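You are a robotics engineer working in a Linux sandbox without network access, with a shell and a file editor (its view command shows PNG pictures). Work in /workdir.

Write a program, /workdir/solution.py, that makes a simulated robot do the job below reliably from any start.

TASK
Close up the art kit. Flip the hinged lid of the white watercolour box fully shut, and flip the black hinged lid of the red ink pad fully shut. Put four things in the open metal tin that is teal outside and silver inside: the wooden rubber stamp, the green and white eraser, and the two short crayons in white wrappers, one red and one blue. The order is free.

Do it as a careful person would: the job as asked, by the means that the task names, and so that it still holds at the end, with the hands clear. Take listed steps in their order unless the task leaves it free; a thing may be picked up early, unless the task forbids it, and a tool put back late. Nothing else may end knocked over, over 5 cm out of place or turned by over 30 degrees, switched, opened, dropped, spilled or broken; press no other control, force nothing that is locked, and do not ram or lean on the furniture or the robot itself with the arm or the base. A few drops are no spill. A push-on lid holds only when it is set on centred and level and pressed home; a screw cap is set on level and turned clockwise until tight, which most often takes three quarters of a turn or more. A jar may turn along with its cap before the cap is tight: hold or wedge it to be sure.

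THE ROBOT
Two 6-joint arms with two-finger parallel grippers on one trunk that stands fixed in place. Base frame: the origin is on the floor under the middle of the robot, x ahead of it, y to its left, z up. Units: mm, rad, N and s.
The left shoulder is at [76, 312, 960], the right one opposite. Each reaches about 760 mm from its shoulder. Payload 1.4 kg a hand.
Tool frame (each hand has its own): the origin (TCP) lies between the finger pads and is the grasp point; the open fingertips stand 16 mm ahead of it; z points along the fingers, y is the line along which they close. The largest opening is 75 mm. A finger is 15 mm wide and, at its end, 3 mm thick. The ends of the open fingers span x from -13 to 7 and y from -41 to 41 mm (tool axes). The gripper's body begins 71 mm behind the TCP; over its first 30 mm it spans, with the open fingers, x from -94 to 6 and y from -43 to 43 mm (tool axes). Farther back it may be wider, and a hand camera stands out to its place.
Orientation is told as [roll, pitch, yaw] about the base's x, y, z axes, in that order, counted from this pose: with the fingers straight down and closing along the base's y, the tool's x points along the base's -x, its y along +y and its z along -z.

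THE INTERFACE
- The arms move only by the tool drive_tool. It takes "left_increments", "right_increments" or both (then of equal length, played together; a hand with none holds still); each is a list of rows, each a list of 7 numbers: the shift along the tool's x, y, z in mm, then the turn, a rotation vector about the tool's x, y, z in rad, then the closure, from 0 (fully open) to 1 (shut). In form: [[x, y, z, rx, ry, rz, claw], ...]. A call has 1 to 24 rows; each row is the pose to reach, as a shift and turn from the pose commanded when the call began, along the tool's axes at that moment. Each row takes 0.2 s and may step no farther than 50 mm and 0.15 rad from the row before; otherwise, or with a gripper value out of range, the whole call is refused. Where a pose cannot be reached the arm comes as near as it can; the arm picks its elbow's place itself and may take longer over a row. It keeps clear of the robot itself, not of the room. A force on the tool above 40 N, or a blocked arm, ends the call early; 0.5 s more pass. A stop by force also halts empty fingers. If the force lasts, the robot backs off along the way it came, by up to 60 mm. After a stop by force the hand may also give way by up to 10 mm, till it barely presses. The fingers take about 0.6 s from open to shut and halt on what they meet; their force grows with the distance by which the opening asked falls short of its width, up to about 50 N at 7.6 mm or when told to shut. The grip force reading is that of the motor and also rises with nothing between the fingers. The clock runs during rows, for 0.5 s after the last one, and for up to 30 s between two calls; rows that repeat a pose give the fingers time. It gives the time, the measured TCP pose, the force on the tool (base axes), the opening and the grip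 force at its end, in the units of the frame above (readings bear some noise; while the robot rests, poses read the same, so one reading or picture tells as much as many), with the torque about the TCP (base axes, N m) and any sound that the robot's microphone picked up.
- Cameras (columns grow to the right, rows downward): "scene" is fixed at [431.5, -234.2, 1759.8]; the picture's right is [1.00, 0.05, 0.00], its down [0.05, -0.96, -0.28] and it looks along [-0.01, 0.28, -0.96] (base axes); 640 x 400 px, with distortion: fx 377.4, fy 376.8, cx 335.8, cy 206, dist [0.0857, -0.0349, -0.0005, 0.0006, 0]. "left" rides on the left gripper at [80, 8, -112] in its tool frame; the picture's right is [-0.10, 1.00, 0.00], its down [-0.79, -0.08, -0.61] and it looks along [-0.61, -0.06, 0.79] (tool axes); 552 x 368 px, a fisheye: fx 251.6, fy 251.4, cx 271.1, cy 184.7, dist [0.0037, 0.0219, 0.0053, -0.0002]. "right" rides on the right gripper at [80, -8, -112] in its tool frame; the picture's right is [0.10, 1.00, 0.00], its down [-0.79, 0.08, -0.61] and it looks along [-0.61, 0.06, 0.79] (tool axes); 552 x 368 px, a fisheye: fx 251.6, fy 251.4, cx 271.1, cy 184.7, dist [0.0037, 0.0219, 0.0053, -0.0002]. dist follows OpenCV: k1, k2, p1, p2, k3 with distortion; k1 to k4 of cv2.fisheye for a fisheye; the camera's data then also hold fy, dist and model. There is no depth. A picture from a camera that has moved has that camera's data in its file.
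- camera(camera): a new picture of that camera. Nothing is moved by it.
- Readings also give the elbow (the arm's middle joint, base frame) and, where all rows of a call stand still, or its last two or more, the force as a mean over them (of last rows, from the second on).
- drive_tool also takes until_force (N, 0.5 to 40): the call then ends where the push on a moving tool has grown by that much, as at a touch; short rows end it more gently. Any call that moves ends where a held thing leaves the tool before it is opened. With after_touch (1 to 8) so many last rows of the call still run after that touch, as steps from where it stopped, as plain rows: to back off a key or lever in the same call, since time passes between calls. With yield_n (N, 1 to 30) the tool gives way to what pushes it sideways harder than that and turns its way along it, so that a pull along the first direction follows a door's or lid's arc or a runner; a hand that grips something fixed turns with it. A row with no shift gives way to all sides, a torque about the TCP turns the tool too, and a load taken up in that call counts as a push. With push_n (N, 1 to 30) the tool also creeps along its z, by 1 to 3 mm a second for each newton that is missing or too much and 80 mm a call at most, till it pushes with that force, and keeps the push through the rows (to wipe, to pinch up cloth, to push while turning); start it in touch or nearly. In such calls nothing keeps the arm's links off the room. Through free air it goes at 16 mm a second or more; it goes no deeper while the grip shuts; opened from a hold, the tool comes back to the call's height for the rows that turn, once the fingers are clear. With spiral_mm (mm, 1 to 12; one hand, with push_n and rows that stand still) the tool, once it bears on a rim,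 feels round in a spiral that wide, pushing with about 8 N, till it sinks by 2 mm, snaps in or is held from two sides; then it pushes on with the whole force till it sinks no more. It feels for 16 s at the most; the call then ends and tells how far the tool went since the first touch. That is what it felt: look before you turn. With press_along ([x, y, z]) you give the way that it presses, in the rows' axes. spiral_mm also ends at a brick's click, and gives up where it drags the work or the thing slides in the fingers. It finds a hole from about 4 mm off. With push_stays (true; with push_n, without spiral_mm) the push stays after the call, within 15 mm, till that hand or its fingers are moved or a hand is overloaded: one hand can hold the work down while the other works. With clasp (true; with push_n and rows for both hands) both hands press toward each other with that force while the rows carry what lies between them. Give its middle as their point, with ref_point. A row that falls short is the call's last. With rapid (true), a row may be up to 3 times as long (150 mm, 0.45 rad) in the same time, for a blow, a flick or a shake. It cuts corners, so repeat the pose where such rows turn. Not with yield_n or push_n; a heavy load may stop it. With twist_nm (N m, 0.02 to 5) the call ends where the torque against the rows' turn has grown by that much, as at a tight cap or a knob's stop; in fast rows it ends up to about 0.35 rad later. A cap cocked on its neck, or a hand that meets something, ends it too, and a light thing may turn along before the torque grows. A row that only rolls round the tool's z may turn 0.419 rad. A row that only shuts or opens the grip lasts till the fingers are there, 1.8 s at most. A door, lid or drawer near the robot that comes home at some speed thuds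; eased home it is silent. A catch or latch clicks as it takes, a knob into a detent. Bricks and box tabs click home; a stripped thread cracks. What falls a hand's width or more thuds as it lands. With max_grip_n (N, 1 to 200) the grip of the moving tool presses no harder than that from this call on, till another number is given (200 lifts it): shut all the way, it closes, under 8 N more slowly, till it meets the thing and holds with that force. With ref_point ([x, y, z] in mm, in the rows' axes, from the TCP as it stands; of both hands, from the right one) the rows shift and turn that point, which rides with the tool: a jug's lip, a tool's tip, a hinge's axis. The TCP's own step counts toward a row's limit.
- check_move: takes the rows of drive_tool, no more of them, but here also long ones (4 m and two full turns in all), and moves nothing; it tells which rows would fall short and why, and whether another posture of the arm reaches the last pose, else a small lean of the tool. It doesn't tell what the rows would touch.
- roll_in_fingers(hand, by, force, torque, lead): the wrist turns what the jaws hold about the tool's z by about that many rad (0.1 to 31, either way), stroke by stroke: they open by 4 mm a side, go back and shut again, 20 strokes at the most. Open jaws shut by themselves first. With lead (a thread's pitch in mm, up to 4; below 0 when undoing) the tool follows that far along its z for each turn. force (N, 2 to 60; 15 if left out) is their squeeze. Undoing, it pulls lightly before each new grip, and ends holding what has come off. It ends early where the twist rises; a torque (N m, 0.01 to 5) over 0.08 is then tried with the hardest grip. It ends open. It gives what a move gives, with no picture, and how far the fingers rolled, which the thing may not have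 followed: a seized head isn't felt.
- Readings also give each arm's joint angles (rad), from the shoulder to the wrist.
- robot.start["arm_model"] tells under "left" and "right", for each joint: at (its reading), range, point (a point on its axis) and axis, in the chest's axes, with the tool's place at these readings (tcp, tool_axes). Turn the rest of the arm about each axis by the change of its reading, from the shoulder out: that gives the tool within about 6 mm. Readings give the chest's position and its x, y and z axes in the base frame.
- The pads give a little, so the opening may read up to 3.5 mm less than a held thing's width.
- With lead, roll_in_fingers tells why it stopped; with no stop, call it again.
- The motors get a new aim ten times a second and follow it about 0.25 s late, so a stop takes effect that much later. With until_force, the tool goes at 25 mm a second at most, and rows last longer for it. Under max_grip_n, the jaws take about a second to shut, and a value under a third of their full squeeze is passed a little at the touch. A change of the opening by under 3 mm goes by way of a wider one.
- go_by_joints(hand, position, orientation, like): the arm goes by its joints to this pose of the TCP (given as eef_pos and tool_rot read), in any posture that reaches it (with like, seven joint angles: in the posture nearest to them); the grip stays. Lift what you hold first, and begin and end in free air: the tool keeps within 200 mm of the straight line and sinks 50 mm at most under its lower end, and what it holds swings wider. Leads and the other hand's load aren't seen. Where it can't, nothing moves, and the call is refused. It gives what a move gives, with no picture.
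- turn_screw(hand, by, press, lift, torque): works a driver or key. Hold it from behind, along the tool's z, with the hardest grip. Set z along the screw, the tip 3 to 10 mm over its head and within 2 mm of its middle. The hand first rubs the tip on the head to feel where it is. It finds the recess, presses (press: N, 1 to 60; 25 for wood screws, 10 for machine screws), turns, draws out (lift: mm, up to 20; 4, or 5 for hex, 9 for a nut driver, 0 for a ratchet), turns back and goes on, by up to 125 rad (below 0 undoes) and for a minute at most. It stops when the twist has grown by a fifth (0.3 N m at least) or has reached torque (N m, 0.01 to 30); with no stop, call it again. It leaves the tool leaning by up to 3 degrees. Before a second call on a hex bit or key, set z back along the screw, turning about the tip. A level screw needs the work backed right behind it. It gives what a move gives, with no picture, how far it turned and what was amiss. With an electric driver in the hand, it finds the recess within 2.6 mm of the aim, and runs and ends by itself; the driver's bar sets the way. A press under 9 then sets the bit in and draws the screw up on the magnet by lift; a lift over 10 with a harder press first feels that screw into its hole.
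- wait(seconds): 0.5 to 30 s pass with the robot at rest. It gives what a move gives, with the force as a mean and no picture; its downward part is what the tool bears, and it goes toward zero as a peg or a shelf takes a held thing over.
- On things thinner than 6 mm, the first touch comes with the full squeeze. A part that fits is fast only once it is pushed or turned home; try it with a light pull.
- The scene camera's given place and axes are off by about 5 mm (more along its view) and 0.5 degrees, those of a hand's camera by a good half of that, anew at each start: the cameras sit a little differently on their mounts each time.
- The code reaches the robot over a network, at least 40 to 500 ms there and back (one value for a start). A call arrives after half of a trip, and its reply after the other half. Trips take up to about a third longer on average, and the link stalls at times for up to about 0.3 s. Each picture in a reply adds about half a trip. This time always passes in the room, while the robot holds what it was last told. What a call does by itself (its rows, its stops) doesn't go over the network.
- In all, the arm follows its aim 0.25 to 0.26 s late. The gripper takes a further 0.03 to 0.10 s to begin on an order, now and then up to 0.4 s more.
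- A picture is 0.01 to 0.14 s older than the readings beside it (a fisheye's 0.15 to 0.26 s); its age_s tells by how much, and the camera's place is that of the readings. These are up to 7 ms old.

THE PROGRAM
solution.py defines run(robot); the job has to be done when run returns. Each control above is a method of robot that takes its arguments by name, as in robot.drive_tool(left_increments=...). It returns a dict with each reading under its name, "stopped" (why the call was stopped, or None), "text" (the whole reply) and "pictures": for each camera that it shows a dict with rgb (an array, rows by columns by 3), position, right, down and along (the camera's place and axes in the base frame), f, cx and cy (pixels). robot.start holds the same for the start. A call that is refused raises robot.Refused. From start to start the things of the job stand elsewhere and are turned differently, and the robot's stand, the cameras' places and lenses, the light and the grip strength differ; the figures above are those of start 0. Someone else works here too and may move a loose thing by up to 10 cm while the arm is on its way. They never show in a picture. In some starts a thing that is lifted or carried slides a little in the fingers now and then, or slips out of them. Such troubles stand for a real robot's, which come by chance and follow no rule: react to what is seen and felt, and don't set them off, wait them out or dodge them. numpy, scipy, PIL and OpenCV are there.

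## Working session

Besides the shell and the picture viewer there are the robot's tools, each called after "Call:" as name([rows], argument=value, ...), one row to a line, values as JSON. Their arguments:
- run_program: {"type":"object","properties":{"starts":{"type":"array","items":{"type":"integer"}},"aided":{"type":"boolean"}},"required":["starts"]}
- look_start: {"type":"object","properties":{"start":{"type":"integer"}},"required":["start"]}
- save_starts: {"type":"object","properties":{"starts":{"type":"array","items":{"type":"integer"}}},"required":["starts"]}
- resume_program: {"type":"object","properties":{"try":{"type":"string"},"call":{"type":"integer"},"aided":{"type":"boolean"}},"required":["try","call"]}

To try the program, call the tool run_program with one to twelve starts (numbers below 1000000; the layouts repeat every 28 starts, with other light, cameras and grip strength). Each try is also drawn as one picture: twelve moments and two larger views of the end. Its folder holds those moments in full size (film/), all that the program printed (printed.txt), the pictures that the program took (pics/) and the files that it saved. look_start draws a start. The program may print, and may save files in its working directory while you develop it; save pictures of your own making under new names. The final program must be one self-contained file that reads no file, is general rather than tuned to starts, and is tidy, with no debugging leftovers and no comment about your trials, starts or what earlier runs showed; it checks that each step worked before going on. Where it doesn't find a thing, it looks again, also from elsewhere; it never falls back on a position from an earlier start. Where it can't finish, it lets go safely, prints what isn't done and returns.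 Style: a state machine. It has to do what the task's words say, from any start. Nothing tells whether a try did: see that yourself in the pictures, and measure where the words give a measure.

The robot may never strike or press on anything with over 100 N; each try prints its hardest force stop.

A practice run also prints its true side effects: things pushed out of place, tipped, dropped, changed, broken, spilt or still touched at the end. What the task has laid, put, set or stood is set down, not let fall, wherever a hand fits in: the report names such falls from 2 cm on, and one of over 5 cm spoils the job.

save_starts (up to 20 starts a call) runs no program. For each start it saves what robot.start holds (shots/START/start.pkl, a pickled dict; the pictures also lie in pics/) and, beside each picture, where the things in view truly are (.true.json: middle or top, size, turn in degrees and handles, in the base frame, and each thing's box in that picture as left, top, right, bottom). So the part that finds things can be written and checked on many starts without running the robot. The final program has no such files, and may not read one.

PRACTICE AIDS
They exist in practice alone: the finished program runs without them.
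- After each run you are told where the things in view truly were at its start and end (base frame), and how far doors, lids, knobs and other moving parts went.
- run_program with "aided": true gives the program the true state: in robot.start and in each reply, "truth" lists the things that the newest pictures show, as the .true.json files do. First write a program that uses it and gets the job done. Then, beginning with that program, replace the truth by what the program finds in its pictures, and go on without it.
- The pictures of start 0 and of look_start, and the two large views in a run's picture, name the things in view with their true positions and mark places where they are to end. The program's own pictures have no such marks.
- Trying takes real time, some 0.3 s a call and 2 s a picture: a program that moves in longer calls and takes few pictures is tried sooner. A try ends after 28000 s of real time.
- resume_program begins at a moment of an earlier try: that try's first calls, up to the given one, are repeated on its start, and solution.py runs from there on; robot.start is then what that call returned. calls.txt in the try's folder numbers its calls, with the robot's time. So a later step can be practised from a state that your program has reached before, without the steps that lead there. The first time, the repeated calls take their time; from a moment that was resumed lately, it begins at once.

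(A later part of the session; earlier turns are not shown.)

```bash
cd /workdir; mkdir -p dev; cat > dev/summ.py <<'E'
import json,pickle,numpy as np
for s in range(28):
    d=pickle.load(open(f'shots/{s}/start.pkl','rb'))
    th={}
    for c in ['scene','left','right']:
        t=json.load(open(f'shots/{s}/pics/000_{c}.true.json'))['things']
        for x in t:
            key=(x['name'],tuple(x.get('centre',x.get('top'))))
            th.setdefault(key,(x,[]))[1].append(c[0])
    print('==',s,'L',d['left_eef_pos'],'R',d['right_eef_pos'],'cam',d['pictures']['scene']['position'],d['pictures']['scene']['along'],d['pictures']['scene']['f'], d['chest position'])
    for k,(x,cs) in sorted(th.items()):
        if 'pivot' in x: print('  ',k[0],k[1],'piv',x['pivot'],'ax',x['axis'],'now',x['now'],'h',x['handles'],''.join(cs))
        elif k[0]!='tin': print('  ',k[0],k[1],x['size'],x['yaw'],x.get('tilt'),''.join(cs))
E
python3 dev/summ.py
```

```text
== 0 L [251.4, 477.1, 985.7] R [254.9, -94.2, 1016.1] cam [ 431.5 -234.2 1759.8] [-0.0149  0.2758 -0.9611] 377.4 [-0.1, 0.1, 960.0]
   box of watercolours (536.0, 320.0, 756.0) [164.0, 66.0, 12.0] -90.0 0 slr
   crayon (417.0, -234.0, 754.0) [92.0, 8.0, 8.0] 51.0 0 slr
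   crayon (464.0, 340.0, 754.0) [92.0, 8.0, 8.0] -74.0 0 slr
   eraser (587.0, -163.0, 756.0) [62.0, 22.0, 12.0] 82.0 0 slr
   ink pad (580.0, -256.0, 756.0) [110.0, 72.0, 12.0] 0.0 0 slr
   ink pad lid (580.0, -208.0, 793.0) piv [580.0, -220.0, 758.0] ax [-1.0, 0.0, 0.0] now 100.1 h [[580.0, -204.0, 829.0]] slr
   paint box lid (579.0, 320.0, 792.0) piv [570.0, 320.0, 758.0] ax [0.0, 1.0, 0.0] now 95.0 h [[579.0, 320.0, 825.0]] slr
   pencil tin (471.0, 34.0, 778.0) [232.0, 198.0, 56.0] 85.0 0 slr
   rubber stamp (401.0, 211.0, 784.0) [52.0, 25.0, 68.0] -70.0 0 slr
== 1 L [273.9, 449.6, 960.4] R [344.0, -194.9, 962.6] cam [ 693.6  111.4 1787.1] [-0.2993 -0.1411 -0.9436] 538.3 [0.1, 0.1, 960.1]
   box of watercolours (536.0, 220.0, 756.0) [164.0, 66.0, 12.0] -90.0 0 slr
   crayon (397.0, -371.0, 754.0) [92.0, 8.0, 8.0] -110.0 0 slr
   crayon (498.0, 401.0, 754.0) [92.0, 8.0, 8.0] -68.0 0 slr
   eraser (487.0, -252.0, 756.0) [62.0, 22.0, 12.0] 95.0 0 slr
   fuchsia pencil (686.0, -6.0, 754.0) [166.0, 8.0, 8.0] -89.0 0 slr
   ink pad (580.0, -356.0, 756.0) [110.0, 72.0, 12.0] 0.0 0 slr
   ink pad lid (580.0, -308.0, 793.0) piv [580.0, -320.0, 758.0] ax [-1.0, 0.0, 0.0] now 100.1 h [[580.0, -304.0, 829.0]] slr
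   magenta pencil (702.0, -338.0, 754.0) [171.0, 8.0, 8.0] -91.0 0 slr
   mulberry pencil (666.0, -22.0, 754.0) [173.0, 8.0, 8.0] -91.0 0 slr
   paint box lid (579.0, 220.0, 792.0) piv [570.0, 220.0, 758.0] ax [0.0, 1.0, 0.0] now 95.0 h [[579.0, 220.0, 825.0]] slr
   pencil tin (469.0, -30.0, 778.0) [232.0, 198.0, 56.0] 105.0 0 slr
   rubber stamp (392.0, 260.0, 784.0) [52.0, 25.0, 68.0] -31.0 0 slr
   tangerine pencil (676.0, -346.0, 754.0) [171.0, 8.0, 8.0] -88.0 0 slr
== 2 L [254.9, 473.9, 1001.6] R [308.4, -124.8, 962.8] cam [ 605.    46.3 1814.3] [-0.2305  0.0313 -0.9726] 540.9 [-0.2, -0.1, 960.0]
   box of watercolours (536.0, 270.0, 756.0) [164.0, 66.0, 12.0] -90.0 0 slr
   crayon (383.0, -142.0, 754.0) [92.0, 8.0, 8.0] -75.0 0 slr
   crayon (430.0, 363.0, 754.0) [92.0, 8.0, 8.0] 137.0 0 slr
   eraser (508.0, -216.0, 756.0) [62.0, 22.0, 12.0] -38.0 0 slr
   ink pad (580.0, -306.0, 756.0) [110.0, 72.0, 12.0] 0.0 0 slr
   ink pad lid (580.0, -258.0, 793.0) piv [580.0, -270.0, 758.0] ax [-1.0, 0.0, 0.0] now 100.1 h [[580.0, -254.0, 829.0]] slr
   mulberry pencil (666.0, 28.0, 754.0) [173.0, 8.0, 8.0] -91.0 0 slr
   paint box lid (579.0, 270.0, 792.0) piv [570.0, 270.0, 758.0] ax [0.0, 1.0, 0.0] now 95.0 h [[579.0, 270.0, 825.0]] slr
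   pencil tin (462.0, 50.0, 778.0) [232.0, 198.0, 56.0] -96.0 0 slr
   rubber stamp (456.0, 227.0, 784.0) [52.0, 25.0, 68.0] 43.0 0 slr
== 3 L [264.8, 458.0, 1009.8] R [312.4, -113.2, 962.7] cam [ 469.8  397.3 1757. ] [-0.0827 -0.3385 -0.9373] 394.5 [0.1, -0.0, 960.0]
   box of watercolours (536.0, 270.0, 756.0) [164.0, 66.0, 12.0] -90.0 0 slr
   crayon (438.0, 406.0, 754.0) [92.0, 8.0, 8.0] -143.0 0 slr
   crayon (464.0, -274.0, 754.0) [92.0, 8.0, 8.0] 125.0 0 slr
   eraser (545.0, -238.0, 756.0) [62.0, 22.0, 12.0] 17.0 0 slr
   ink pad (580.0, -306.0, 756.0) [110.0, 72.0, 12.0] 0.0 0 slr
   ink pad lid (580.0, -258.0, 793.0) piv [580.0, -270.0, 758.0] ax [-1.0, 0.0, 0.0] now 100.1 h [[580.0, -254.0, 829.0]] slr
   mulberry pencil (666.0, 28.0, 754.0) [173.0, 8.0, 8.0] -91.0 0 slr
   paint box lid (579.0, 270.0, 792.0) piv [570.0, 270.0, 758.0] ax [0.0, 1.0, 0.0] now 95.0 h [[579.0, 270.0, 825.0]] slr
   pencil tin (502.0, -20.0, 778.0) [232.0, 198.0, 56.0] 6.0 0 slr
   rubber stamp (415.0, 174.0, 784.0) [52.0, 25.0, 68.0] -33.0 0 slr
== 4 L [278.9, 438.2, 964.0] R [342.3, -199.1, 962.5] cam [ 163.2 -344.4 2121. ] [ 0.1647  0.2555 -0.9527] 540.9 [-0.1, -0.2, 960.1]
   box of watercolours (486.0, 220.0, 756.0) [164.0, 66.0, 12.0] -90.0 0 slr
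   carmine pencil (657.0, -20.0, 754.0) [170.0, 8.0, 8.0] -92.0 0 slr
   crayon (357.0, 244.0, 754.0) [92.0, 8.0, 8.0] -167.0 0 slr
   crayon (475.0, -221.0, 754.0) [92.0, 8.0, 8.0] 100.0 0 slr
   eraser (367.0, -380.0, 756.0) [62.0, 22.0, 12.0] 28.0 0 slr
   fuchsia pencil (636.0, -6.0, 754.0) [166.0, 8.0, 8.0] -89.0 0 slr
   ink pad (530.0, -356.0, 756.0) [110.0, 72.0, 12.0] 0.0 0 slr
   ink pad lid (530.0, -308.0, 793.0) piv [530.0, -320.0, 758.0] ax [-1.0, 0.0, 0.0] now 100.1 h [[530.0, -304.0, 829.0]] slr
   magenta pencil (652.0, -338.0, 754.0) [171.0, 8.0, 8.0] -91.0 0 slr
   mulberry pencil (616.0, -22.0, 754.0) [173.0, 8.0, 8.0] -91.0 0 slr
   paint box lid (529.0, 220.0, 792.0) piv [520.0, 220.0, 758.0] ax [0.0, 1.0, 0.0] now 95.0 h [[529.0, 220.0, 825.0]] slr
   pencil tin (470.0, -22.0, 778.0) [232.0, 198.0, 56.0] -175.0 0 slr
   rose pink pencil (678.0, -330.0, 754.0) [171.0, 8.0, 8.0] -87.0 0 slr
   rubber stamp (360.0, 140.0, 784.0) [52.0, 25.0, 68.0] -94.0 0 slr
   tangerine pencil (626.0, -346.0, 754.0) [171.0, 8.0, 8.0] -88.0 0 slr
== 5 L [259.9, 471.0, 961.5] R [259.8, -87.6, 1004.6] cam [ 427.3  253.7 1831.1] [ 0.0547 -0.1976 -0.9787] 350.9 [-0.1, -0.0, 959.9]
   box of watercolours (586.0, 270.0, 756.0) [164.0, 66.0, 12.0] -90.0 0 slr
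   crayon (452.0, -258.0, 754.0) [92.0, 8.0, 8.0] 47.0 0 slr
   crayon (495.0, 463.0, 754.0) [92.0, 8.0, 8.0] -92.0 0 slr
   eraser (627.0, -199.0, 756.0) [62.0, 22.0, 12.0] 124.0 0 slr
   ink pad lid (630.0, -258.0, 793.0) piv [630.0, -270.0, 758.0] ax [-1.0, 0.0, 0.0] now 100.1 h [[630.0, -254.0, 829.0]] slr
   paint box lid (629.0, 270.0, 792.0) piv [620.0, 270.0, 758.0] ax [0.0, 1.0, 0.0] now 95.0 h [[629.0, 270.0, 825.0]] slr
   pencil tin (587.0, 16.0, 778.0) [232.0, 198.0, 56.0] -96.0 0 slr
   rubber stamp (476.0, 193.0, 784.0) [52.0, 25.0, 68.0] -29.0 0 slr
== 6 L [239.1, 493.2, 961.4] R [257.7, -92.4, 1006.5] cam [ 189.4  405.1 1772.4] [ 0.2343 -0.3425 -0.9098] 416.7 [0.0, -0.1, 960.1]
   box of watercolours (486.0, 320.0, 756.0) [164.0, 66.0, 12.0] -90.0 0 slr
   crayon (344.0, -188.0, 754.0) [92.0, 8.0, 8.0] 82.0 0 slr
   crayon (358.0, 391.0, 754.0) [92.0, 8.0, 8.0] -168.0 0 slr
   eraser (518.0, -112.0, 756.0) [62.0, 22.0, 12.0] 156.0 0 slr
   ink pad (530.0, -256.0, 756.0) [110.0, 72.0, 12.0] 0.0 0 slr
   ink pad lid (530.0, -208.0, 793.0) piv [530.0, -220.0, 758.0] ax [-1.0, 0.0, 0.0] now 100.1 h [[530.0, -204.0, 829.0]] slr
   paint box lid (529.0, 320.0, 792.0) piv [520.0, 320.0, 758.0] ax [0.0, 1.0, 0.0] now 95.0 h [[529.0, 320.0, 825.0]] slr
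   pencil tin (447.0, 79.0, 778.0) [232.0, 198.0, 56.0] 87.0 0 slr
   rubber stamp (335.0, 294.0, 784.0) [52.0, 25.0, 68.0] 91.0 0 slr
== 7 L [286.7, 428.8, 961.2] R [347.7, -188.2, 962.6] cam [ 612.9  -33.7 2171.9] [-0.1872 -0.0166 -0.9822] 540.9 [-0.0, 0.0, 959.9]
   box of watercolours (536.0, 220.0, 756.0) [164.0, 66.0, 12.0] -90.0 0 slr
   carmine pencil (707.0, -20.0, 754.0) [170.0, 8.0, 8.0] -92.0 0 slr
   crayon (408.0, -393.0, 754.0) [92.0, 8.0, 8.0] -80.0 0 slr
   crayon (472.0, 244.0, 754.0) [92.0, 8.0, 8.0] 100.0 0 slr
   eraser (411.0, -258.0, 756.0) [62.0, 22.0, 12.0] -4.0 0 slr
   fuchsia pencil (686.0, -6.0, 754.0) [166.0, 8.0, 8.0] -89.0 0 slr
   ink pad (580.0, -356.0, 756.0) [110.0, 72.0, 12.0] 0.0 0 slr
   ink pad lid (580.0, -308.0, 793.0) piv [580.0, -320.0, 758.0] ax [-1.0, 0.0, 0.0] now 100.1 h [[580.0, -304.0, 829.0]] slr
   magenta pencil (702.0, -338.0, 754.0) [171.0, 8.0, 8.0] -91.0 0 slr
   mulberry pencil (666.0, -22.0, 754.0) [173.0, 8.0, 8.0] -91.0 0 slr
   paint box lid (579.0, 220.0, 792.0) piv [570.0, 220.0, 758.0] ax [0.0, 1.0, 0.0] now 95.0 h [[579.0, 220.0, 825.0]] slr
   pencil tin (485.0, -120.0, 778.0) [232.0, 198.0, 56.0] -6.0 0 slr
   rubber stamp (468.0, 115.0, 784.0) [52.0, 25.0, 68.0] 69.0 0 slr
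   tangerine pencil (676.0, -346.0, 754.0) [171.0, 8.0, 8.0] -88.0 0 slr
== 8 L [258.8, 468.7, 961.4] R [312.3, -117.5, 963.6] cam [ 402.9  241.3 1818. ] [ 0.1011 -0.2336 -0.9671] 393.8 [-0.0, 0.1, 959.9]
   box of watercolours (586.0, 270.0, 756.0) [164.0, 66.0, 12.0] -90.0 0 slr
   crayon (485.0, -217.0, 754.0) [92.0, 8.0, 8.0] -28.0 0 slr
   crayon (500.0, 369.0, 754.0) [92.0, 8.0, 8.0] 40.0 0 slr
   eraser (566.0, -152.0, 756.0) [62.0, 22.0, 12.0] 11.0 0 slr
   ink pad (630.0, -306.0, 756.0) [110.0, 72.0, 12.0] 0.0 0 slr
   ink pad lid (630.0, -258.0, 793.0) piv [630.0, -270.0, 758.0] ax [-1.0, 0.0, 0.0] now 100.1 h [[630.0, -254.0, 829.0]] slr
   paint box lid (629.0, 270.0, 792.0) piv [620.0, 270.0, 758.0] ax [0.0, 1.0, 0.0] now 95.0 h [[629.0, 270.0, 825.0]] slr
   pencil tin (562.0, 18.0, 778.0) [232.0, 198.0, 56.0] -11.0 0 slr
   rubber stamp (440.0, 199.0, 784.0) [52.0, 25.0, 68.0] -131.0 0 slr
== 9 L [259.2, 471.5, 960.9] R [318.1, -105.3, 985.5] cam [ 432.9  191.5 1832. ] [-0.0097 -0.1241 -0.9922] 376.2 [0.0, 0.1, 959.9]
   box of watercolours (586.0, 270.0, 756.0) [164.0, 66.0, 12.0] -90.0 0 slr
   crayon (486.0, 440.0, 754.0) [92.0, 8.0, 8.0] 106.0 0 slr
   crayon (512.0, -320.0, 754.0) [92.0, 8.0, 8.0] 113.0 0 slr
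   eraser (532.0, -209.0, 756.0) [62.0, 22.0, 12.0] -180.0 0 slr
   ink pad (630.0, -306.0, 756.0) [110.0, 72.0, 12.0] 0.0 0 slr
   ink pad lid (630.0, -258.0, 793.0) piv [630.0, -270.0, 758.0] ax [-1.0, 0.0, 0.0] now 100.1 h [[630.0, -254.0, 829.0]] slr
   paint box lid (629.0, 270.0, 792.0) piv [620.0, 270.0, 758.0] ax [0.0, 1.0, 0.0] now 95.0 h [[629.0, 270.0, 825.0]] slr
   pencil tin (562.0, 14.0, 778.0) [232.0, 198.0, 56.0] 172.0 0 slr
   rubber stamp (441.0, 328.0, 784.0) [52.0, 25.0, 68.0] -116.0 0 slr
== 10 L [247.8, 481.4, 961.7] R [312.0, -120.9, 990.2] cam [ 223.9  261.2 1762.8] [ 0.2871 -0.2371 -0.9281] 485.1 [0.0, -0.0, 960.0]
   box of watercolours (536.0, 320.0, 756.0) [164.0, 66.0, 12.0] -90.0 0 slr
   crayon (420.0, 332.0, 754.0) [92.0, 8.0, 8.0] -78.0 0 slr
   crayon (482.0, -101.0, 754.0) [92.0, 8.0, 8.0] -175.0 0 slr
   eraser (513.0, -160.0, 756.0) [62.0, 22.0, 12.0] -46.0 0 slr
   ink pad (580.0, -256.0, 756.0) [110.0, 72.0, 12.0] 0.0 0 slr
   ink pad lid (580.0, -208.0, 793.0) piv [580.0, -220.0, 758.0] ax [-1.0, 0.0, 0.0] now 100.1 h [[580.0, -204.0, 829.0]] slr
   paint box lid (579.0, 320.0, 792.0) piv [570.0, 320.0, 758.0] ax [0.0, 1.0, 0.0] now 95.0 h [[579.0, 320.0, 825.0]] slr
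   pencil tin (510.0, 34.0, 778.0) [232.0, 198.0, 56.0] -176.0 0 slr
   rubber stamp (533.0, 204.0, 784.0) [52.0, 25.0, 68.0] 171.0 0 slr
== 11 L [278.4, 438.9, 990.5] R [304.2, -134.8, 996.3] cam [ 520.6   79.3 1830.9] [-0.0727 -0.1133 -0.9909] 455.3 [0.1, -0.1, 960.0]
   box of watercolours (536.0, 220.0, 756.0) [164.0, 66.0, 12.0] -90.0 0 slr
   crayon (402.0, 279.0, 754.0) [92.0, 8.0, 8.0] -122.0 0 slr
   crayon (425.0, -347.0, 754.0) [92.0, 8.0, 8.0] -178.0 0 slr
   eraser (431.0, -263.0, 756.0) [62.0, 22.0, 12.0] -53.0 0 slr
   ink pad (580.0, -356.0, 756.0) [110.0, 72.0, 12.0] 0.0 0 slr
   ink pad lid (580.0, -308.0, 793.0) piv [580.0, -320.0, 758.0] ax [-1.0, 0.0, 0.0] now 100.1 h [[580.0, -304.0, 829.0]] slr
   mulberry pencil (666.0, -22.0, 754.0) [173.0, 8.0, 8.0] -91.0 0 slr
   paint box lid (579.0, 220.0, 792.0) piv [570.0, 220.0, 758.0] ax [0.0, 1.0, 0.0] now 95.0 h [[579.0, 220.0, 825.0]] slr
   pencil tin (507.0, -62.0, 778.0) [232.0, 198.0, 56.0] -94.0 0 slr
   rubber stamp (457.0, 183.0, 784.0) [52.0, 25.0, 68.0] -51.0 0 slr
== 12 L [275.9, 441.3, 1009.6] R [345.8, -191.5, 962.6] cam [ 532.2  -13.9 1821.4] [-0.1371  0.0541 -0.9891] 431.0 [0.0, -0.0, 960.0]
   box of watercolours (536.0, 220.0, 756.0) [164.0, 66.0, 12.0] -90.0 0 slr
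   carmine pencil (707.0, -20.0, 754.0) [170.0, 8.0, 8.0] -92.0 0 slr
   crayon (419.0, -372.0, 754.0) [92.0, 8.0, 8.0] 99.0 0 slr
   crayon (461.0, 379.0, 754.0) [92.0, 8.0, 8.0] -104.0 0 slr
   eraser (456.0, -218.0, 756.0) [62.0, 22.0, 12.0] -106.0 0 slr
   fuchsia pencil (686.0, -6.0, 754.0) [166.0, 8.0, 8.0] -89.0 0 slr
   ink pad (580.0, -356.0, 756.0) [110.0, 72.0, 12.0] 0.0 0 slr
   ink pad lid (580.0, -308.0, 793.0) piv [580.0, -320.0, 758.0] ax [-1.0, 0.0, 0.0] now 100.1 h [[580.0, -304.0, 829.0]] slr
   magenta pencil (702.0, -338.0, 754.0) [171.0, 8.0, 8.0] -91.0 0 slr
   mulberry pencil (666.0, -22.0, 754.0) [173.0, 8.0, 8.0] -91.0 0 slr
   paint box lid (579.0, 220.0, 792.0) piv [570.0, 220.0, 758.0] ax [0.0, 1.0, 0.0] now 95.0 h [[579.0, 220.0, 825.0]] slr
   pencil tin (520.0, -50.0, 778.0) [232.0, 198.0, 56.0] -90.0 0 slr
   rubber stamp (413.0, 109.0, 784.0) [52.0, 25.0, 68.0] 67.0 0 slr
   tangerine pencil (676.0, -346.0, 754.0) [171.0, 8.0, 8.0] -88.0 0 slr
== 13 L [267.8, 458.9, 961.1] R [306.9, -127.5, 1003.0] cam [ 551.9   76.1 1815.7] [-0.1903 -0.0215 -0.9815] 540.9 [0.1, 0.1, 960.1]
   box of watercolours (536.0, 270.0, 756.0) [164.0, 66.0, 12.0] -90.0 0 slr
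   crayon (417.0, 322.0, 754.0) [92.0, 8.0, 8.0] 39.0 0 slr
   crayon (514.0, -221.0, 754.0) [92.0, 8.0, 8.0] 165.0 0 slr
   eraser (475.0, -310.0, 756.0) [62.0, 22.0, 12.0] 144.0 0 slr
   ink pad (580.0, -306.0, 756.0) [110.0, 72.0, 12.0] 0.0 0 slr
   ink pad lid (580.0, -258.0, 793.0) piv [580.0, -270.0, 758.0] ax [-1.0, 0.0, 0.0] now 100.1 h [[580.0, -254.0, 829.0]] slr
   paint box lid (579.0, 270.0, 792.0) piv [570.0, 270.0, 758.0] ax [0.0, 1.0, 0.0] now 95.0 h [[579.0, 270.0, 825.0]] slr
   pencil tin (467.0, -13.0, 778.0) [232.0, 198.0, 56.0] -83.0 0 slr
   rubber stamp (473.0, 151.0, 784.0) [52.0, 25.0, 68.0] 157.0 0 slr
== 14 L [254.8, 470.8, 960.6] R [261.0, -76.2, 992.7] cam [ 364.2  364.2 1791.7] [ 0.0301 -0.3062 -0.9515] 353.7 [0.3, -0.1, 960.1]
   box of watercolours (536.0, 270.0, 756.0) [164.0, 66.0, 12.0] -90.0 0 slr
   crayon (438.0, 437.0, 754.0) [92.0, 8.0, 8.0] -127.0 0 slr
   crayon (465.0, -288.0, 754.0) [92.0, 8.0, 8.0] 36.0 0 slr
   eraser (463.0, -165.0, 756.0) [62.0, 22.0, 12.0] -16.0 0 slr
   ink pad lid (580.0, -258.0, 793.0) piv [580.0, -270.0, 758.0] ax [-1.0, 0.0, 0.0] now 100.1 h [[580.0, -254.0, 829.0]] slr
   paint box lid (579.0, 270.0, 792.0) piv [570.0, 270.0, 758.0] ax [0.0, 1.0, 0.0] now 95.0 h [[579.0, 270.0, 825.0]] slr
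   pencil tin (487.0, 26.0, 778.0) [232.0, 198.0, 56.0] -63.0 0 slr
   rubber stamp (401.0, 296.0, 784.0) [52.0, 25.0, 68.0] 159.0 0 slr
== 15 L [260.7, 467.2, 982.9] R [252.0, -101.5, 1014.8] cam [ 335.9  331.2 1807.7] [ 0.1489 -0.2973 -0.9431] 376.7 [0.1, 0.1, 960.1]
   box of watercolours (586.0, 270.0, 756.0) [164.0, 66.0, 12.0] -90.0 0 slr
   crayon (448.0, -112.0, 754.0) [92.0, 8.0, 8.0] 97.0 0 slr
   crayon (535.0, 446.0, 754.0) [92.0, 8.0, 8.0] 91.0 0 slr
   eraser (487.0, -298.0, 756.0) [62.0, 22.0, 12.0] 14.0 0 slr
   ink pad lid (630.0, -258.0, 793.0) piv [630.0, -270.0, 758.0] ax [-1.0, 0.0, 0.0] now 100.1 h [[630.0, -254.0, 829.0]] slr
   paint box lid (629.0, 270.0, 792.0) piv [620.0, 270.0, 758.0] ax [0.0, 1.0, 0.0] now 95.0 h [[629.0, 270.0, 825.0]] slr
   pencil tin (570.0, 0.0, 778.0) [232.0, 198.0, 56.0] -90.0 0 slr
   rubber stamp (454.0, 230.0, 784.0) [52.0, 25.0, 68.0] 122.0 0 slr
== 16 L [259.0, 469.9, 993.2] R [315.3, -109.1, 962.8] cam [ 360.1  336.5 1799.3] [-0.0435 -0.2915 -0.9556] 408.3 [0.0, -0.1, 960.1]
   box of watercolours (486.0, 270.0, 756.0) [164.0, 66.0, 12.0] -90.0 0 slr
   carmine pencil (657.0, 30.0, 754.0) [170.0, 8.0, 8.0] -92.0 0 slr
   crayon (345.0, 409.0, 754.0) [92.0, 8.0, 8.0] 71.0 0 slr
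   crayon (347.0, -132.0, 754.0) [92.0, 8.0, 8.0] 83.0 0 slr
   eraser (538.0, -190.0, 756.0) [62.0, 22.0, 12.0] 74.0 0 slr
   fuchsia pencil (636.0, 44.0, 754.0) [166.0, 8.0, 8.0] -89.0 0 slr
   ink pad (530.0, -306.0, 756.0) [110.0, 72.0, 12.0] 0.0 0 slr
   ink pad lid (530.0, -258.0, 793.0) piv [530.0, -270.0, 758.0] ax [-1.0, 0.0, 0.0] now 100.1 h [[530.0, -254.0, 829.0]] slr
   magenta pencil (652.0, -288.0, 754.0) [171.0, 8.0, 8.0] -91.0 0 slr
   mulberry pencil (616.0, 28.0, 754.0) [173.0, 8.0, 8.0] -91.0 0 slr
   paint box lid (529.0, 270.0, 792.0) piv [520.0, 270.0, 758.0] ax [0.0, 1.0, 0.0] now 95.0 h [[529.0, 270.0, 825.0]] slr
   pencil tin (470.0, 0.0, 778.0) [232.0, 198.0, 56.0] -90.0 0 slr
   rubber stamp (346.0, 208.0, 784.0) [52.0, 25.0, 68.0] -87.0 0 slr
   tangerine pencil (626.0, -296.0, 754.0) [171.0, 8.0, 8.0] -88.0 0 slr
   white pencil (678.0, 50.0, 754.0) [172.0, 8.0, 8.0] -90.0 0 slr
== 17 L [255.5, 471.5, 960.9] R [320.9, -93.2, 962.4] cam [ 587.9 -293.  2127.8] [-0.1268  0.2637 -0.9562] 459.5 [0.1, 0.1, 960.1]
   box of watercolours (536.0, 270.0, 756.0) [164.0, 66.0, 12.0] -90.0 0 slr
   crayon (384.0, -66.0, 754.0) [92.0, 8.0, 8.0] -81.0 0 slr
   crayon (408.0, 454.0, 754.0) [92.0, 8.0, 8.0] -61.0 0 slr
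   eraser (400.0, -207.0, 756.0) [62.0, 22.0, 12.0] 57.0 0 slr
   fuchsia pencil (687.0, 44.0, 754.0) [166.0, 8.0, 8.0] -89.0 0 slr
   ink pad (580.0, -306.0, 756.0) [110.0, 72.0, 12.0] 0.0 0 slr
   ink pad lid (580.0, -258.0, 793.0) piv [580.0, -270.0, 758.0] ax [-1.0, 0.0, 0.0] now 100.1 h [[580.0, -254.0, 829.0]] slr
   mulberry pencil (666.0, 28.0, 754.0) [173.0, 8.0, 8.0] -91.0 0 slr
   paint box lid (579.0, 270.0, 792.0) piv [570.0, 270.0, 758.0] ax [0.0, 1.0, 0.0] now 95.0 h [[579.0, 270.0, 825.0]] slr
   pencil tin (520.0, 0.0, 778.0) [232.0, 198.0, 56.0] -90.0 0 slr
   rubber stamp (417.0, 204.0, 784.0) [52.0, 25.0, 68.0] -43.0 0 slr
== 18 L [242.8, 484.9, 961.9] R [316.2, -106.0, 963.1] cam [ 221.5  355.8 1766.1] [ 0.2807 -0.3028 -0.9108] 448.0 [0.0, 0.1, 960.1]
   box of watercolours (536.0, 320.0, 756.0) [164.0, 66.0, 12.0] -90.0 0 slr
   crayon (398.0, -130.0, 754.0) [92.0, 8.0, 8.0] -51.0 0 slr
   crayon (446.0, 328.0, 754.0) [92.0, 8.0, 8.0] 138.0 0 slr
   eraser (523.0, -153.0, 756.0) [62.0, 22.0, 12.0] -36.0 0 slr
   ink pad (580.0, -256.0, 756.0) [110.0, 72.0, 12.0] 0.0 0 slr
   ink pad lid (580.0, -208.0, 793.0) piv [580.0, -220.0, 758.0] ax [-1.0, 0.0, 0.0] now 100.1 h [[580.0, -204.0, 829.0]] slr
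   mulberry pencil (666.0, 78.0, 754.0) [173.0, 8.0, 8.0] -91.0 0 slr
   paint box lid (579.0, 320.0, 792.0) piv [570.0, 320.0, 758.0] ax [0.0, 1.0, 0.0] now 95.0 h [[579.0, 320.0, 825.0]] slr
   pencil tin (499.0, 76.0, 778.0) [232.0, 198.0, 56.0] 4.0 0 slr
   rubber stamp (406.0, 233.0, 784.0) [52.0, 25.0, 68.0] 164.0 0 slr
   tangerine pencil (676.0, -246.0, 754.0) [171.0, 8.0, 8.0] -88.0 0 slr
== 19 L [273.8, 442.1, 958.5] R [351.4, -181.7, 962.9] cam [ 468.    94.3 1836.7] [-0.0081 -0.0719 -0.9974] 374.3 [-0.0, -0.0, 960.1]
   box of watercolours (536.0, 220.0, 756.0) [164.0, 66.0, 12.0] -90.0 0 slr
   carmine pencil (707.0, -20.0, 754.0) [170.0, 8.0, 8.0] -92.0 0 slr
   crayon (456.0, -382.0, 754.0) [92.0, 8.0, 8.0] -131.0 0 slr
   crayon (464.0, 319.0, 754.0) [92.0, 8.0, 8.0] 78.0 0 slr
   eraser (588.0, -242.0, 756.0) [62.0, 22.0, 12.0] 34.0 0 slr
   fuchsia pencil (686.0, -6.0, 754.0) [166.0, 8.0, 8.0] -89.0 0 slr
   ink pad (580.0, -356.0, 756.0) [110.0, 72.0, 12.0] 0.0 0 slr
   ink pad lid (580.0, -308.0, 793.0) piv [580.0, -320.0, 758.0] ax [-1.0, 0.0, 0.0] now 100.1 h [[580.0, -304.0, 829.0]] slr
   magenta pencil (702.0, -338.0, 754.0) [171.0, 8.0, 8.0] -91.0 0 slr
   mulberry pencil (666.0, -22.0, 754.0) [173.0, 8.0, 8.0] -91.0 0 slr
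   paint box lid (579.0, 220.0, 792.0) piv [570.0, 220.0, 758.0] ax [0.0, 1.0, 0.0] now 95.0 h [[579.0, 220.0, 825.0]] slr
   pencil tin (514.0, -41.0, 778.0) [232.0, 198.0, 56.0] 168.0 0 slr
   rubber stamp (413.0, 203.0, 784.0) [52.0, 25.0, 68.0] -169.0 0 slr
   tangerine pencil (676.0, -346.0, 754.0) [171.0, 8.0, 8.0] -88.0 0 slr
== 20 L [265.0, 458.7, 960.2] R [348.5, -183.2, 962.3] cam [ 513.8   50.9 1830. ] [ 0.0146 -0.0418 -0.999 ] 417.8 [-0.1, 0.0, 960.0]
   box of watercolours (586.0, 270.0, 756.0) [164.0, 66.0, 12.0] -90.0 0 slr
   crayon (456.0, -330.0, 754.0) [92.0, 8.0, 8.0] -163.0 0 slr
   crayon (469.0, 414.0, 754.0) [92.0, 8.0, 8.0] 177.0 0 slr
   eraser (532.0, -191.0, 756.0) [62.0, 22.0, 12.0] 27.0 0 slr
   ink pad (630.0, -306.0, 756.0) [110.0, 72.0, 12.0] 0.0 0 slr
   ink pad lid (630.0, -258.0, 793.0) piv [630.0, -270.0, 758.0] ax [-1.0, 0.0, 0.0] now 100.1 h [[630.0, -254.0, 829.0]] slr
   paint box lid (629.0, 270.0, 792.0) piv [620.0, 270.0, 758.0] ax [0.0, 1.0, 0.0] now 95.0 h [[629.0, 270.0, 825.0]] slr
   pencil tin (521.0, -33.0, 778.0) [232.0, 198.0, 56.0] 1.0 0 slr
   rubber stamp (512.0, 185.0, 784.0) [52.0, 25.0, 68.0] -123.0 0 slr
   tangerine pencil (726.0, -296.0, 754.0) [171.0, 8.0, 8.0] -88.0 0 slr
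== 21 L [268.6, 452.5, 1019.4] R [299.7, -147.0, 1019.4] cam [ 400.4  480.7 2112.4] [-0.0066 -0.3382 -0.9411] 505.5 [-0.1, -0.2, 960.1]
   box of watercolours (536.0, 220.0, 756.0) [164.0, 66.0, 12.0] -90.0 0 slr
   crayon (417.0, 377.0, 754.0) [92.0, 8.0, 8.0] 93.0 0 slr
   crayon (498.0, -267.0, 754.0) [92.0, 8.0, 8.0] 78.0 0 slr
   eraser (545.0, -168.0, 756.0) [62.0, 22.0, 12.0] 178.0 0 slr
   ink pad (580.0, -356.0, 756.0) [110.0, 72.0, 12.0] 0.0 0 slr
   ink pad lid (580.0, -308.0, 793.0) piv [580.0, -320.0, 758.0] ax [-1.0, 0.0, 0.0] now 100.1 h [[580.0, -304.0, 829.0]] slr
   paint box lid (579.0, 220.0, 792.0) piv [570.0, 220.0, 758.0] ax [0.0, 1.0, 0.0] now 95.0 h [[579.0, 220.0, 825.0]] slr
   pencil tin (501.0, -23.0, 778.0) [232.0, 198.0, 56.0] -4.0 0 slr
   rubber stamp (450.0, 241.0, 784.0) [52.0, 25.0, 68.0] 42.0 0 slr
== 22 L [250.8, 472.2, 1013.0] R [301.7, -141.4, 1005.1] cam [ 357.2  208.5 1798.6] [ 0.1281 -0.1856 -0.9742] 430.7 [-0.1, 0.1, 960.2]
   box of watercolours (536.0, 320.0, 756.0) [164.0, 66.0, 12.0] -90.0 0 slr
   crayon (435.0, 297.0, 754.0) [92.0, 8.0, 8.0] 179.0 0 slr
   crayon (438.0, -272.0, 754.0) [92.0, 8.0, 8.0] 84.0 0 slr
   eraser (537.0, -137.0, 756.0) [62.0, 22.0, 12.0] -95.0 0 slr
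   ink pad (580.0, -256.0, 756.0) [110.0, 72.0, 12.0] 0.0 0 slr
   ink pad lid (580.0, -208.0, 793.0) piv [580.0, -220.0, 758.0] ax [-1.0, 0.0, 0.0] now 100.1 h [[580.0, -204.0, 829.0]] slr
   paint box lid (579.0, 320.0, 792.0) piv [570.0, 320.0, 758.0] ax [0.0, 1.0, 0.0] now 95.0 h [[579.0, 320.0, 825.0]] slr
   pencil tin (482.0, 31.0, 778.0) [232.0, 198.0, 56.0] 86.0 0 slr
   rubber stamp (443.0, 212.0, 784.0) [52.0, 25.0, 68.0] -30.0 0 slr
== 23 L [246.2, 481.6, 960.8] R [254.6, -94.1, 1019.3] cam [ 422.7  394.6 1758. ] [-0.0266 -0.3291 -0.9439] 396.2 [0.0, 0.1, 960.0]
   box of watercolours (536.0, 320.0, 756.0) [164.0, 66.0, 12.0] -90.0 0 slr
   crayon (422.0, 432.0, 754.0) [92.0, 8.0, 8.0] -178.0 0 slr
   crayon (499.0, -115.0, 754.0) [92.0, 8.0, 8.0] 5.0 0 slr
   eraser (479.0, -273.0, 756.0) [62.0, 22.0, 12.0] 146.0 0 slr
   ink pad (580.0, -256.0, 756.0) [110.0, 72.0, 12.0] 0.0 0 slr
   ink pad lid (580.0, -208.0, 793.0) piv [580.0, -220.0, 758.0] ax [-1.0, 0.0, 0.0] now 100.1 h [[580.0, -204.0, 829.0]] slr
   paint box lid (579.0, 320.0, 792.0) piv [570.0, 320.0, 758.0] ax [0.0, 1.0, 0.0] now 95.0 h [[579.0, 320.0, 825.0]] slr
   pencil tin (508.0, 44.0, 778.0) [232.0, 198.0, 56.0] -14.0 0 slr
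   rubber stamp (468.0, 281.0, 784.0) [52.0, 25.0, 68.0] 75.0 0 slr
== 24 L [261.5, 462.6, 960.4] R [305.8, -131.4, 962.6] cam [ 634.4   81.  1798.3] [-0.2596 -0.071  -0.9631] 540.9 [-0.1, 0.0, 959.9]
   box of watercolours (536.0, 270.0, 756.0) [164.0, 66.0, 12.0] -90.0 0 slr
   crayon (381.0, -249.0, 754.0) [92.0, 8.0, 8.0] -83.0 0 slr
   crayon (425.0, 415.0, 754.0) [92.0, 8.0, 8.0] -164.0 0 slr
   eraser (588.0, -222.0, 756.0) [62.0, 22.0, 12.0] 127.0 0 slr
   ink pad (580.0, -306.0, 756.0) [110.0, 72.0, 12.0] 0.0 0 slr
   ink pad lid (580.0, -258.0, 793.0) piv [580.0, -270.0, 758.0] ax [-1.0, 0.0, 0.0] now 100.1 h [[580.0, -254.0, 829.0]] slr
   mulberry pencil (666.0, 28.0, 754.0) [173.0, 8.0, 8.0] -91.0 0 slr
   paint box lid (579.0, 270.0, 792.0) piv [570.0, 270.0, 758.0] ax [0.0, 1.0, 0.0] now 95.0 h [[579.0, 270.0, 825.0]] slr
   pencil tin (498.0, -48.0, 778.0) [232.0, 198.0, 56.0] -1.0 0 slr
   rubber stamp (403.0, 339.0, 784.0) [52.0, 25.0, 68.0] 5.0 0 slr
== 25 L [260.9, 467.7, 1001.8] R [247.8, -110.9, 1024.7] cam [ 542.5  354.9 1777.6] [-0.1374 -0.3049 -0.9424] 397.9 [0.0, -0.1, 960.0]
   box of watercolours (536.0, 270.0, 756.0) [164.0, 66.0, 12.0] -90.0 0 slr
   crayon (394.0, -249.0, 754.0) [92.0, 8.0, 8.0] 112.0 0 slr
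   crayon (424.0, 446.0, 754.0) [92.0, 8.0, 8.0] 21.0 0 slr
   eraser (469.0, -294.0, 756.0) [62.0, 22.0, 12.0] 20.0 0 slr
   ink pad lid (580.0, -258.0, 793.0) piv [580.0, -270.0, 758.0] ax [-1.0, 0.0, 0.0] now 100.1 h [[580.0, -254.0, 829.0]] slr
   paint box lid (579.0, 270.0, 792.0) piv [570.0, 270.0, 758.0] ax [0.0, 1.0, 0.0] now 95.0 h [[579.0, 270.0, 825.0]] slr
   pencil tin (514.0, 21.0, 778.0) [232.0, 198.0, 56.0] 77.0 0 slr
   rubber stamp (410.0, 214.0, 784.0) [52.0, 25.0, 68.0] 131.0 0 slr
== 26 L [281.3, 432.9, 1011.4] R [346.1, -190.9, 962.7] cam [ 610.   153.3 1804.1] [-0.1621 -0.1981 -0.9667] 506.2 [-0.1, -0.1, 960.1]
   box of watercolours (536.0, 220.0, 756.0) [164.0, 66.0, 12.0] -90.0 0 slr
   carmine pencil (707.0, -20.0, 754.0) [170.0, 8.0, 8.0] -92.0 0 slr
   crayon (440.0, -233.0, 754.0) [92.0, 8.0, 8.0] -162.0 0 slr
   crayon (454.0, 200.0, 754.0) [92.0, 8.0, 8.0] 123.0 0 slr
   eraser (457.0, -325.0, 756.0) [62.0, 22.0, 12.0] 3.0 0 slr
   fuchsia pencil (686.0, -6.0, 754.0) [166.0, 8.0, 8.0] -89.0 0 slr
   ink pad (580.0, -356.0, 756.0) [110.0, 72.0, 12.0] 0.0 0 slr
   ink pad lid (580.0, -308.0, 793.0) piv [580.0, -320.0, 758.0] ax [-1.0, 0.0, 0.0] now 100.1 h [[580.0, -304.0, 829.0]] slr
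   magenta pencil (702.0, -338.0, 754.0) [171.0, 8.0, 8.0] -91.0 0 slr
   mulberry pencil (666.0, -22.0, 754.0) [173.0, 8.0, 8.0] -91.0 0 slr
   paint box lid (579.0, 220.0, 792.0) piv [570.0, 220.0, 758.0] ax [0.0, 1.0, 0.0] now 95.0 h [[579.0, 220.0, 825.0]] slr
   pencil tin (503.0, -74.0, 778.0) [232.0, 198.0, 56.0] 94.0 0 slr
   rubber stamp (403.0, 91.0, 784.0) [52.0, 25.0, 68.0] -126.0 0 slr
   tangerine pencil (676.0, -346.0, 754.0) [171.0, 8.0, 8.0] -88.0 0 slr
== 27 L [263.0, 459.7, 961.1] R [254.4, -96.0, 1011.7] cam [ 316.   316.9 2151.4] [ 0.0817 -0.2019 -0.976 ] 491.9 [0.0, -0.0, 960.0]
   box of watercolours (536.0, 270.0, 756.0) [164.0, 66.0, 12.0] -90.0 0 slr
   crayon (403.0, -329.0, 754.0) [92.0, 8.0, 8.0] 138.0 0 slr
   crayon (419.0, 450.0, 754.0) [92.0, 8.0, 8.0] 145.0 0 slr
   eraser (477.0, -164.0, 756.0) [62.0, 22.0, 12.0] 32.0 0 slr
   ink pad lid (580.0, -258.0, 793.0) piv [580.0, -270.0, 758.0] ax [-1.0, 0.0, 0.0] now 100.1 h [[580.0, -254.0, 829.0]] slr
   paint box lid (579.0, 270.0, 792.0) piv [570.0, 270.0, 758.0] ax [0.0, 1.0, 0.0] now 95.0 h [[579.0, 270.0, 825.0]] slr
   pencil tin (502.0, -17.0, 778.0) [232.0, 198.0, 56.0] -179.0 0 slr
   rubber stamp (424.0, 151.0, 784.0) [52.0, 25.0, 68.0] -112.0 0 slr
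```

```bash
cd /workdir; cat > dev/mont.py <<'E'
import cv2,sys,numpy as np
def mont(files,out,cols,scale=1.0):
    ims=[cv2.imread(f) for f in files]
    ims=[cv2.resize(i,None,fx=scale,fy=scale,interpolation=cv2.INTER_CUBIC if scale>1 else cv2.INTER_AREA) for i in ims]
    h=max(i.shape[0] for i in ims);w=max(i.shape[1] for i in ims)
    rows=(len(ims)+cols-1)//cols
    M=np.zeros((rows*h,cols*w,3),np.uint8)
    for k,i in enumerate(ims):
        M[(k//cols)*h:(k//cols)*h+i.shape[0],(k%cols)*w:(k%cols)*w+i.shape[1]]=i
    cv2.imwrite(out,M)
if __name__=='__main__':
    mont(sys.argv[4:],sys.argv[1],int(sys.argv[2]),float(sys.argv[3]))
E
python3 dev/mont.py dev/m1.png 3 1 shots/{1,2,3,4,5,6,7,8,9}/pics/000_scene.png;  python3 dev/mont.py dev/m2.png 1 2.5 shots/2/pics/000_scene.png
```

```text
(no output)
```

View /workdir/dev/m1.png

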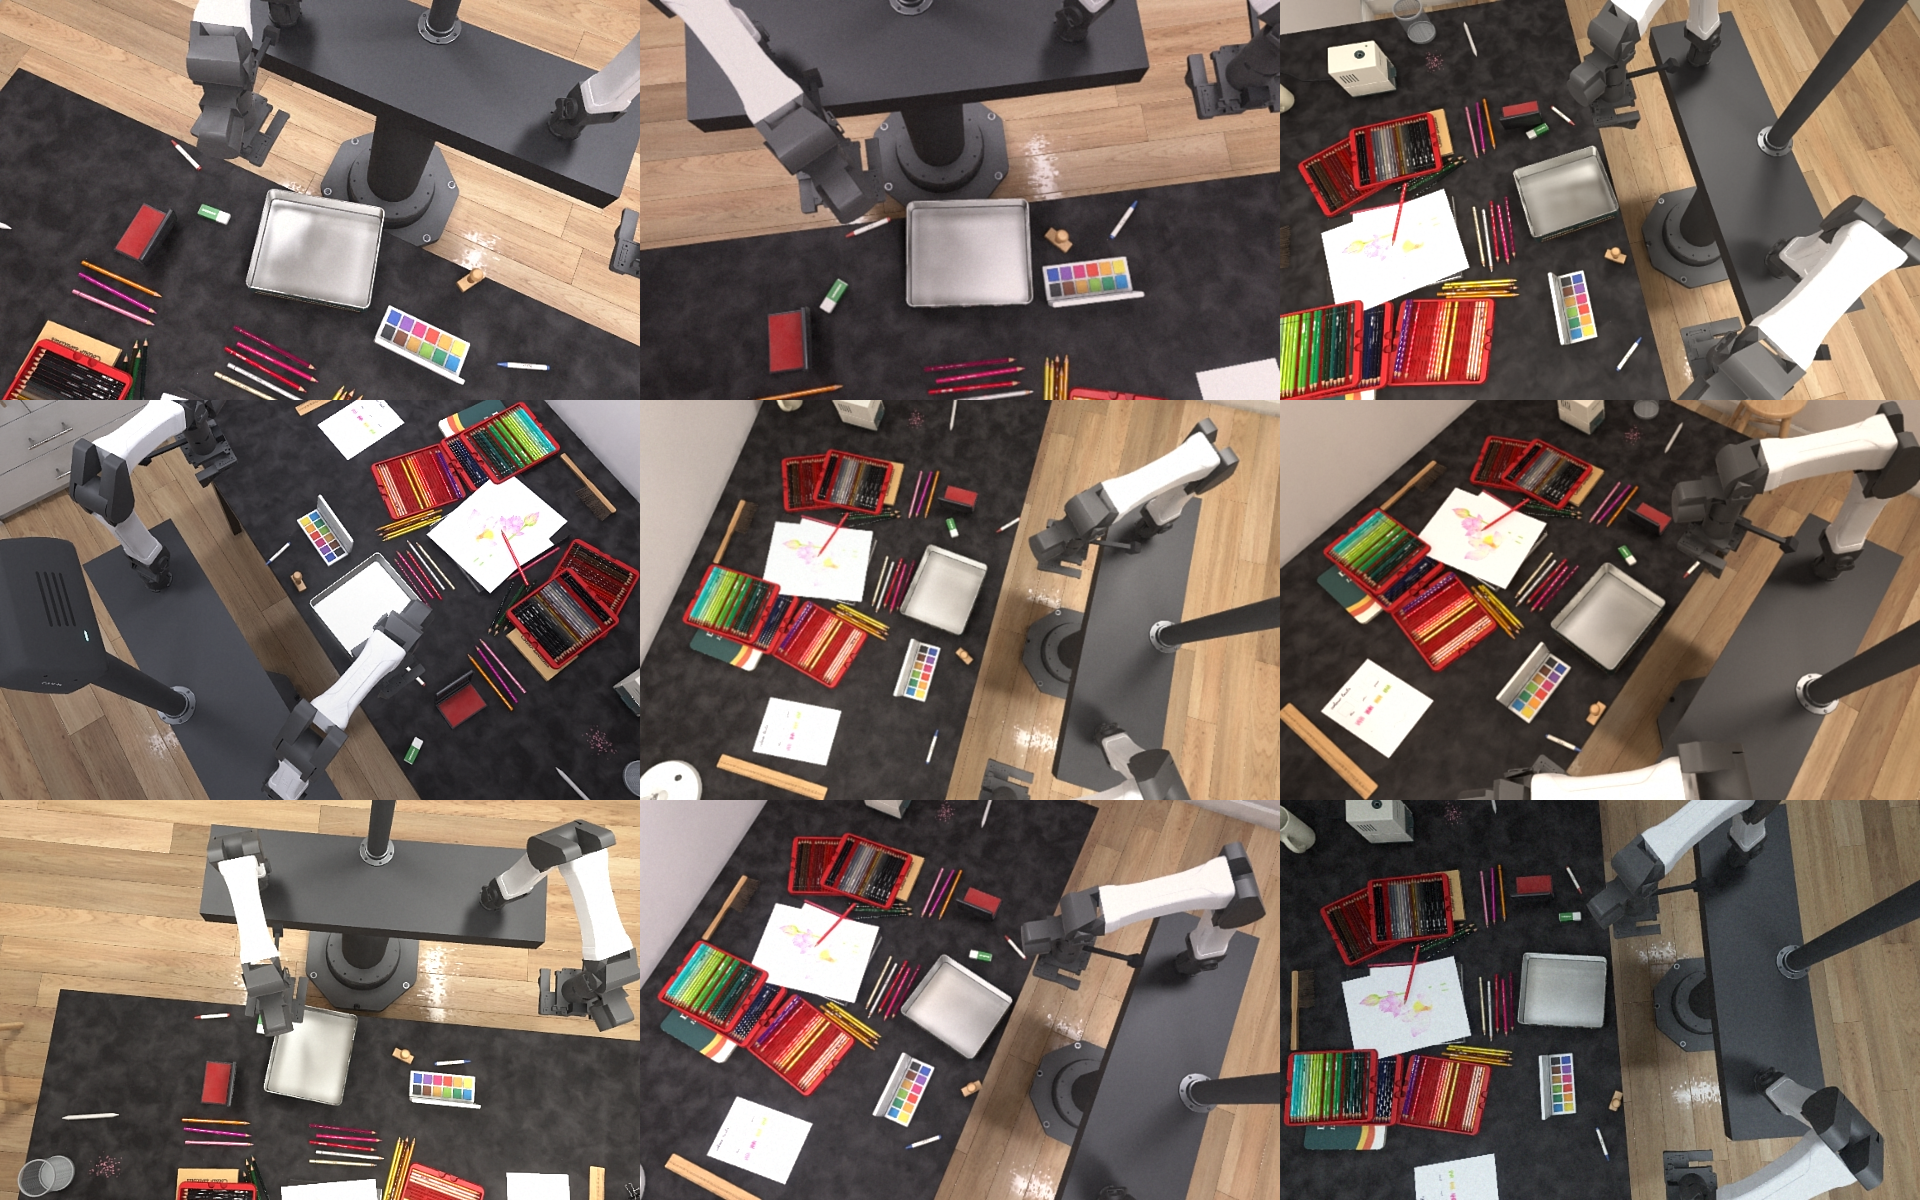

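View /workdir/dev/m2.png

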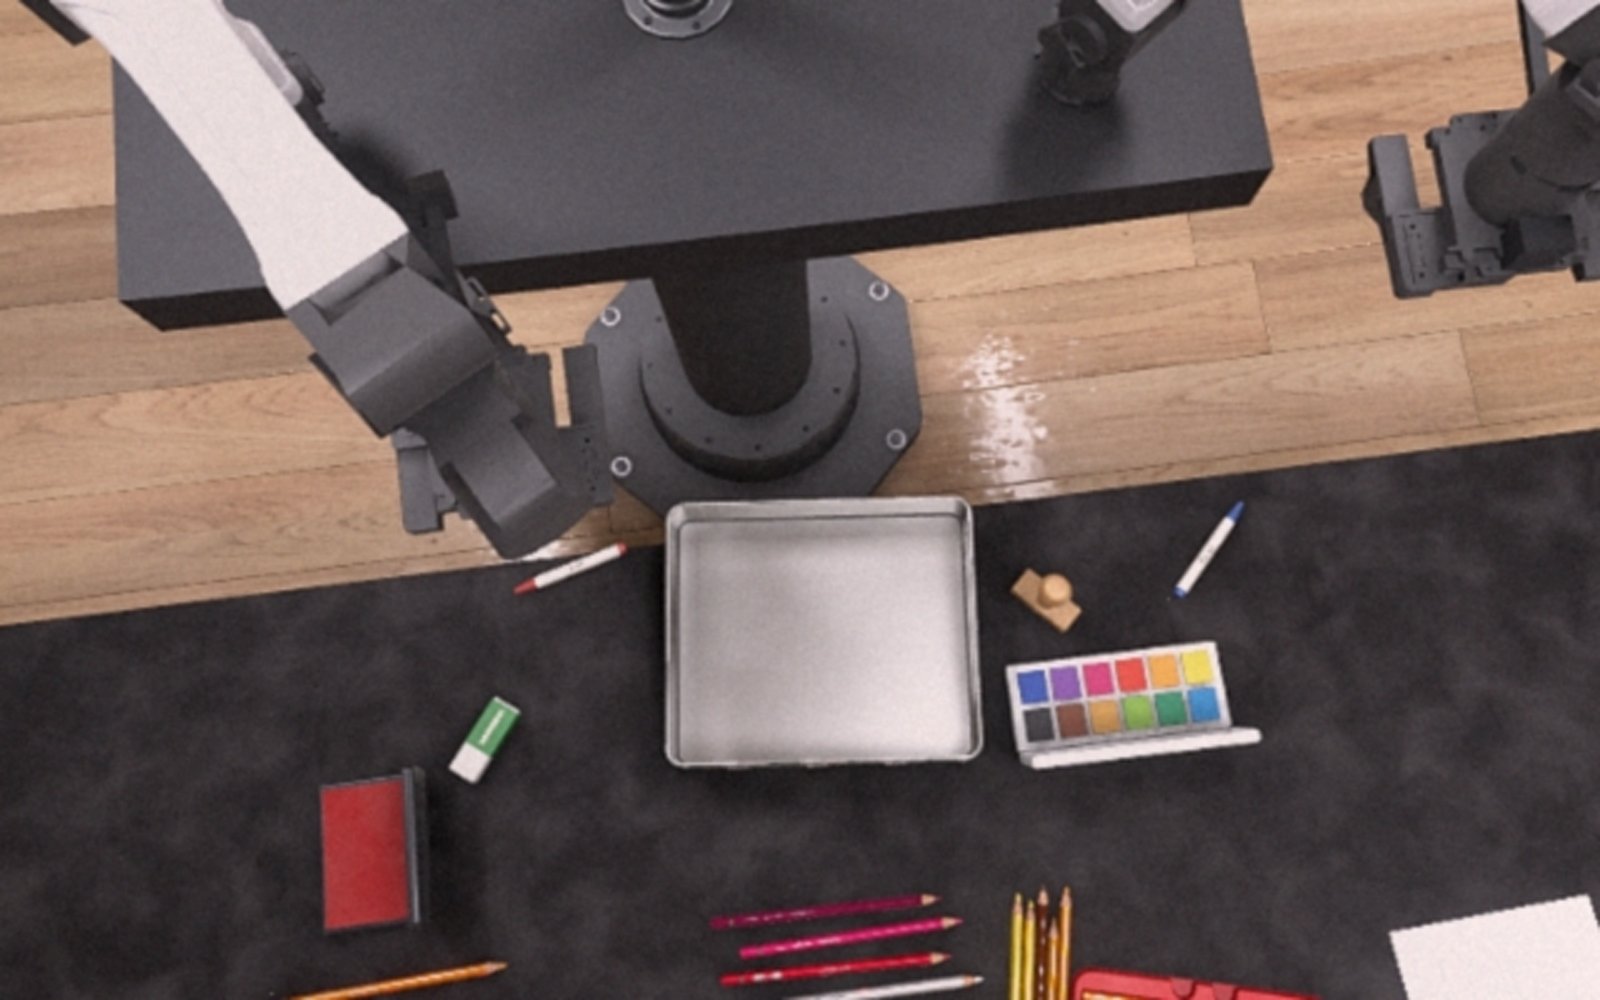

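```bash
cd /workdir; python3 dev/mont.py dev/m1.png 2 1.7 shots/{1,2}/pics/000_{left,right}.png; python3 dev/mont.py dev/m2.png 3 1 shots/{10,11,12,13,14,15,16,17,18}/pics/000_scene.png;python3 dev/mont.py dev/m3.png 3 1 shots/{19,20,21,22,23,24,25,26,27}/pics/000_scene.png
```

```text
(no output)
```

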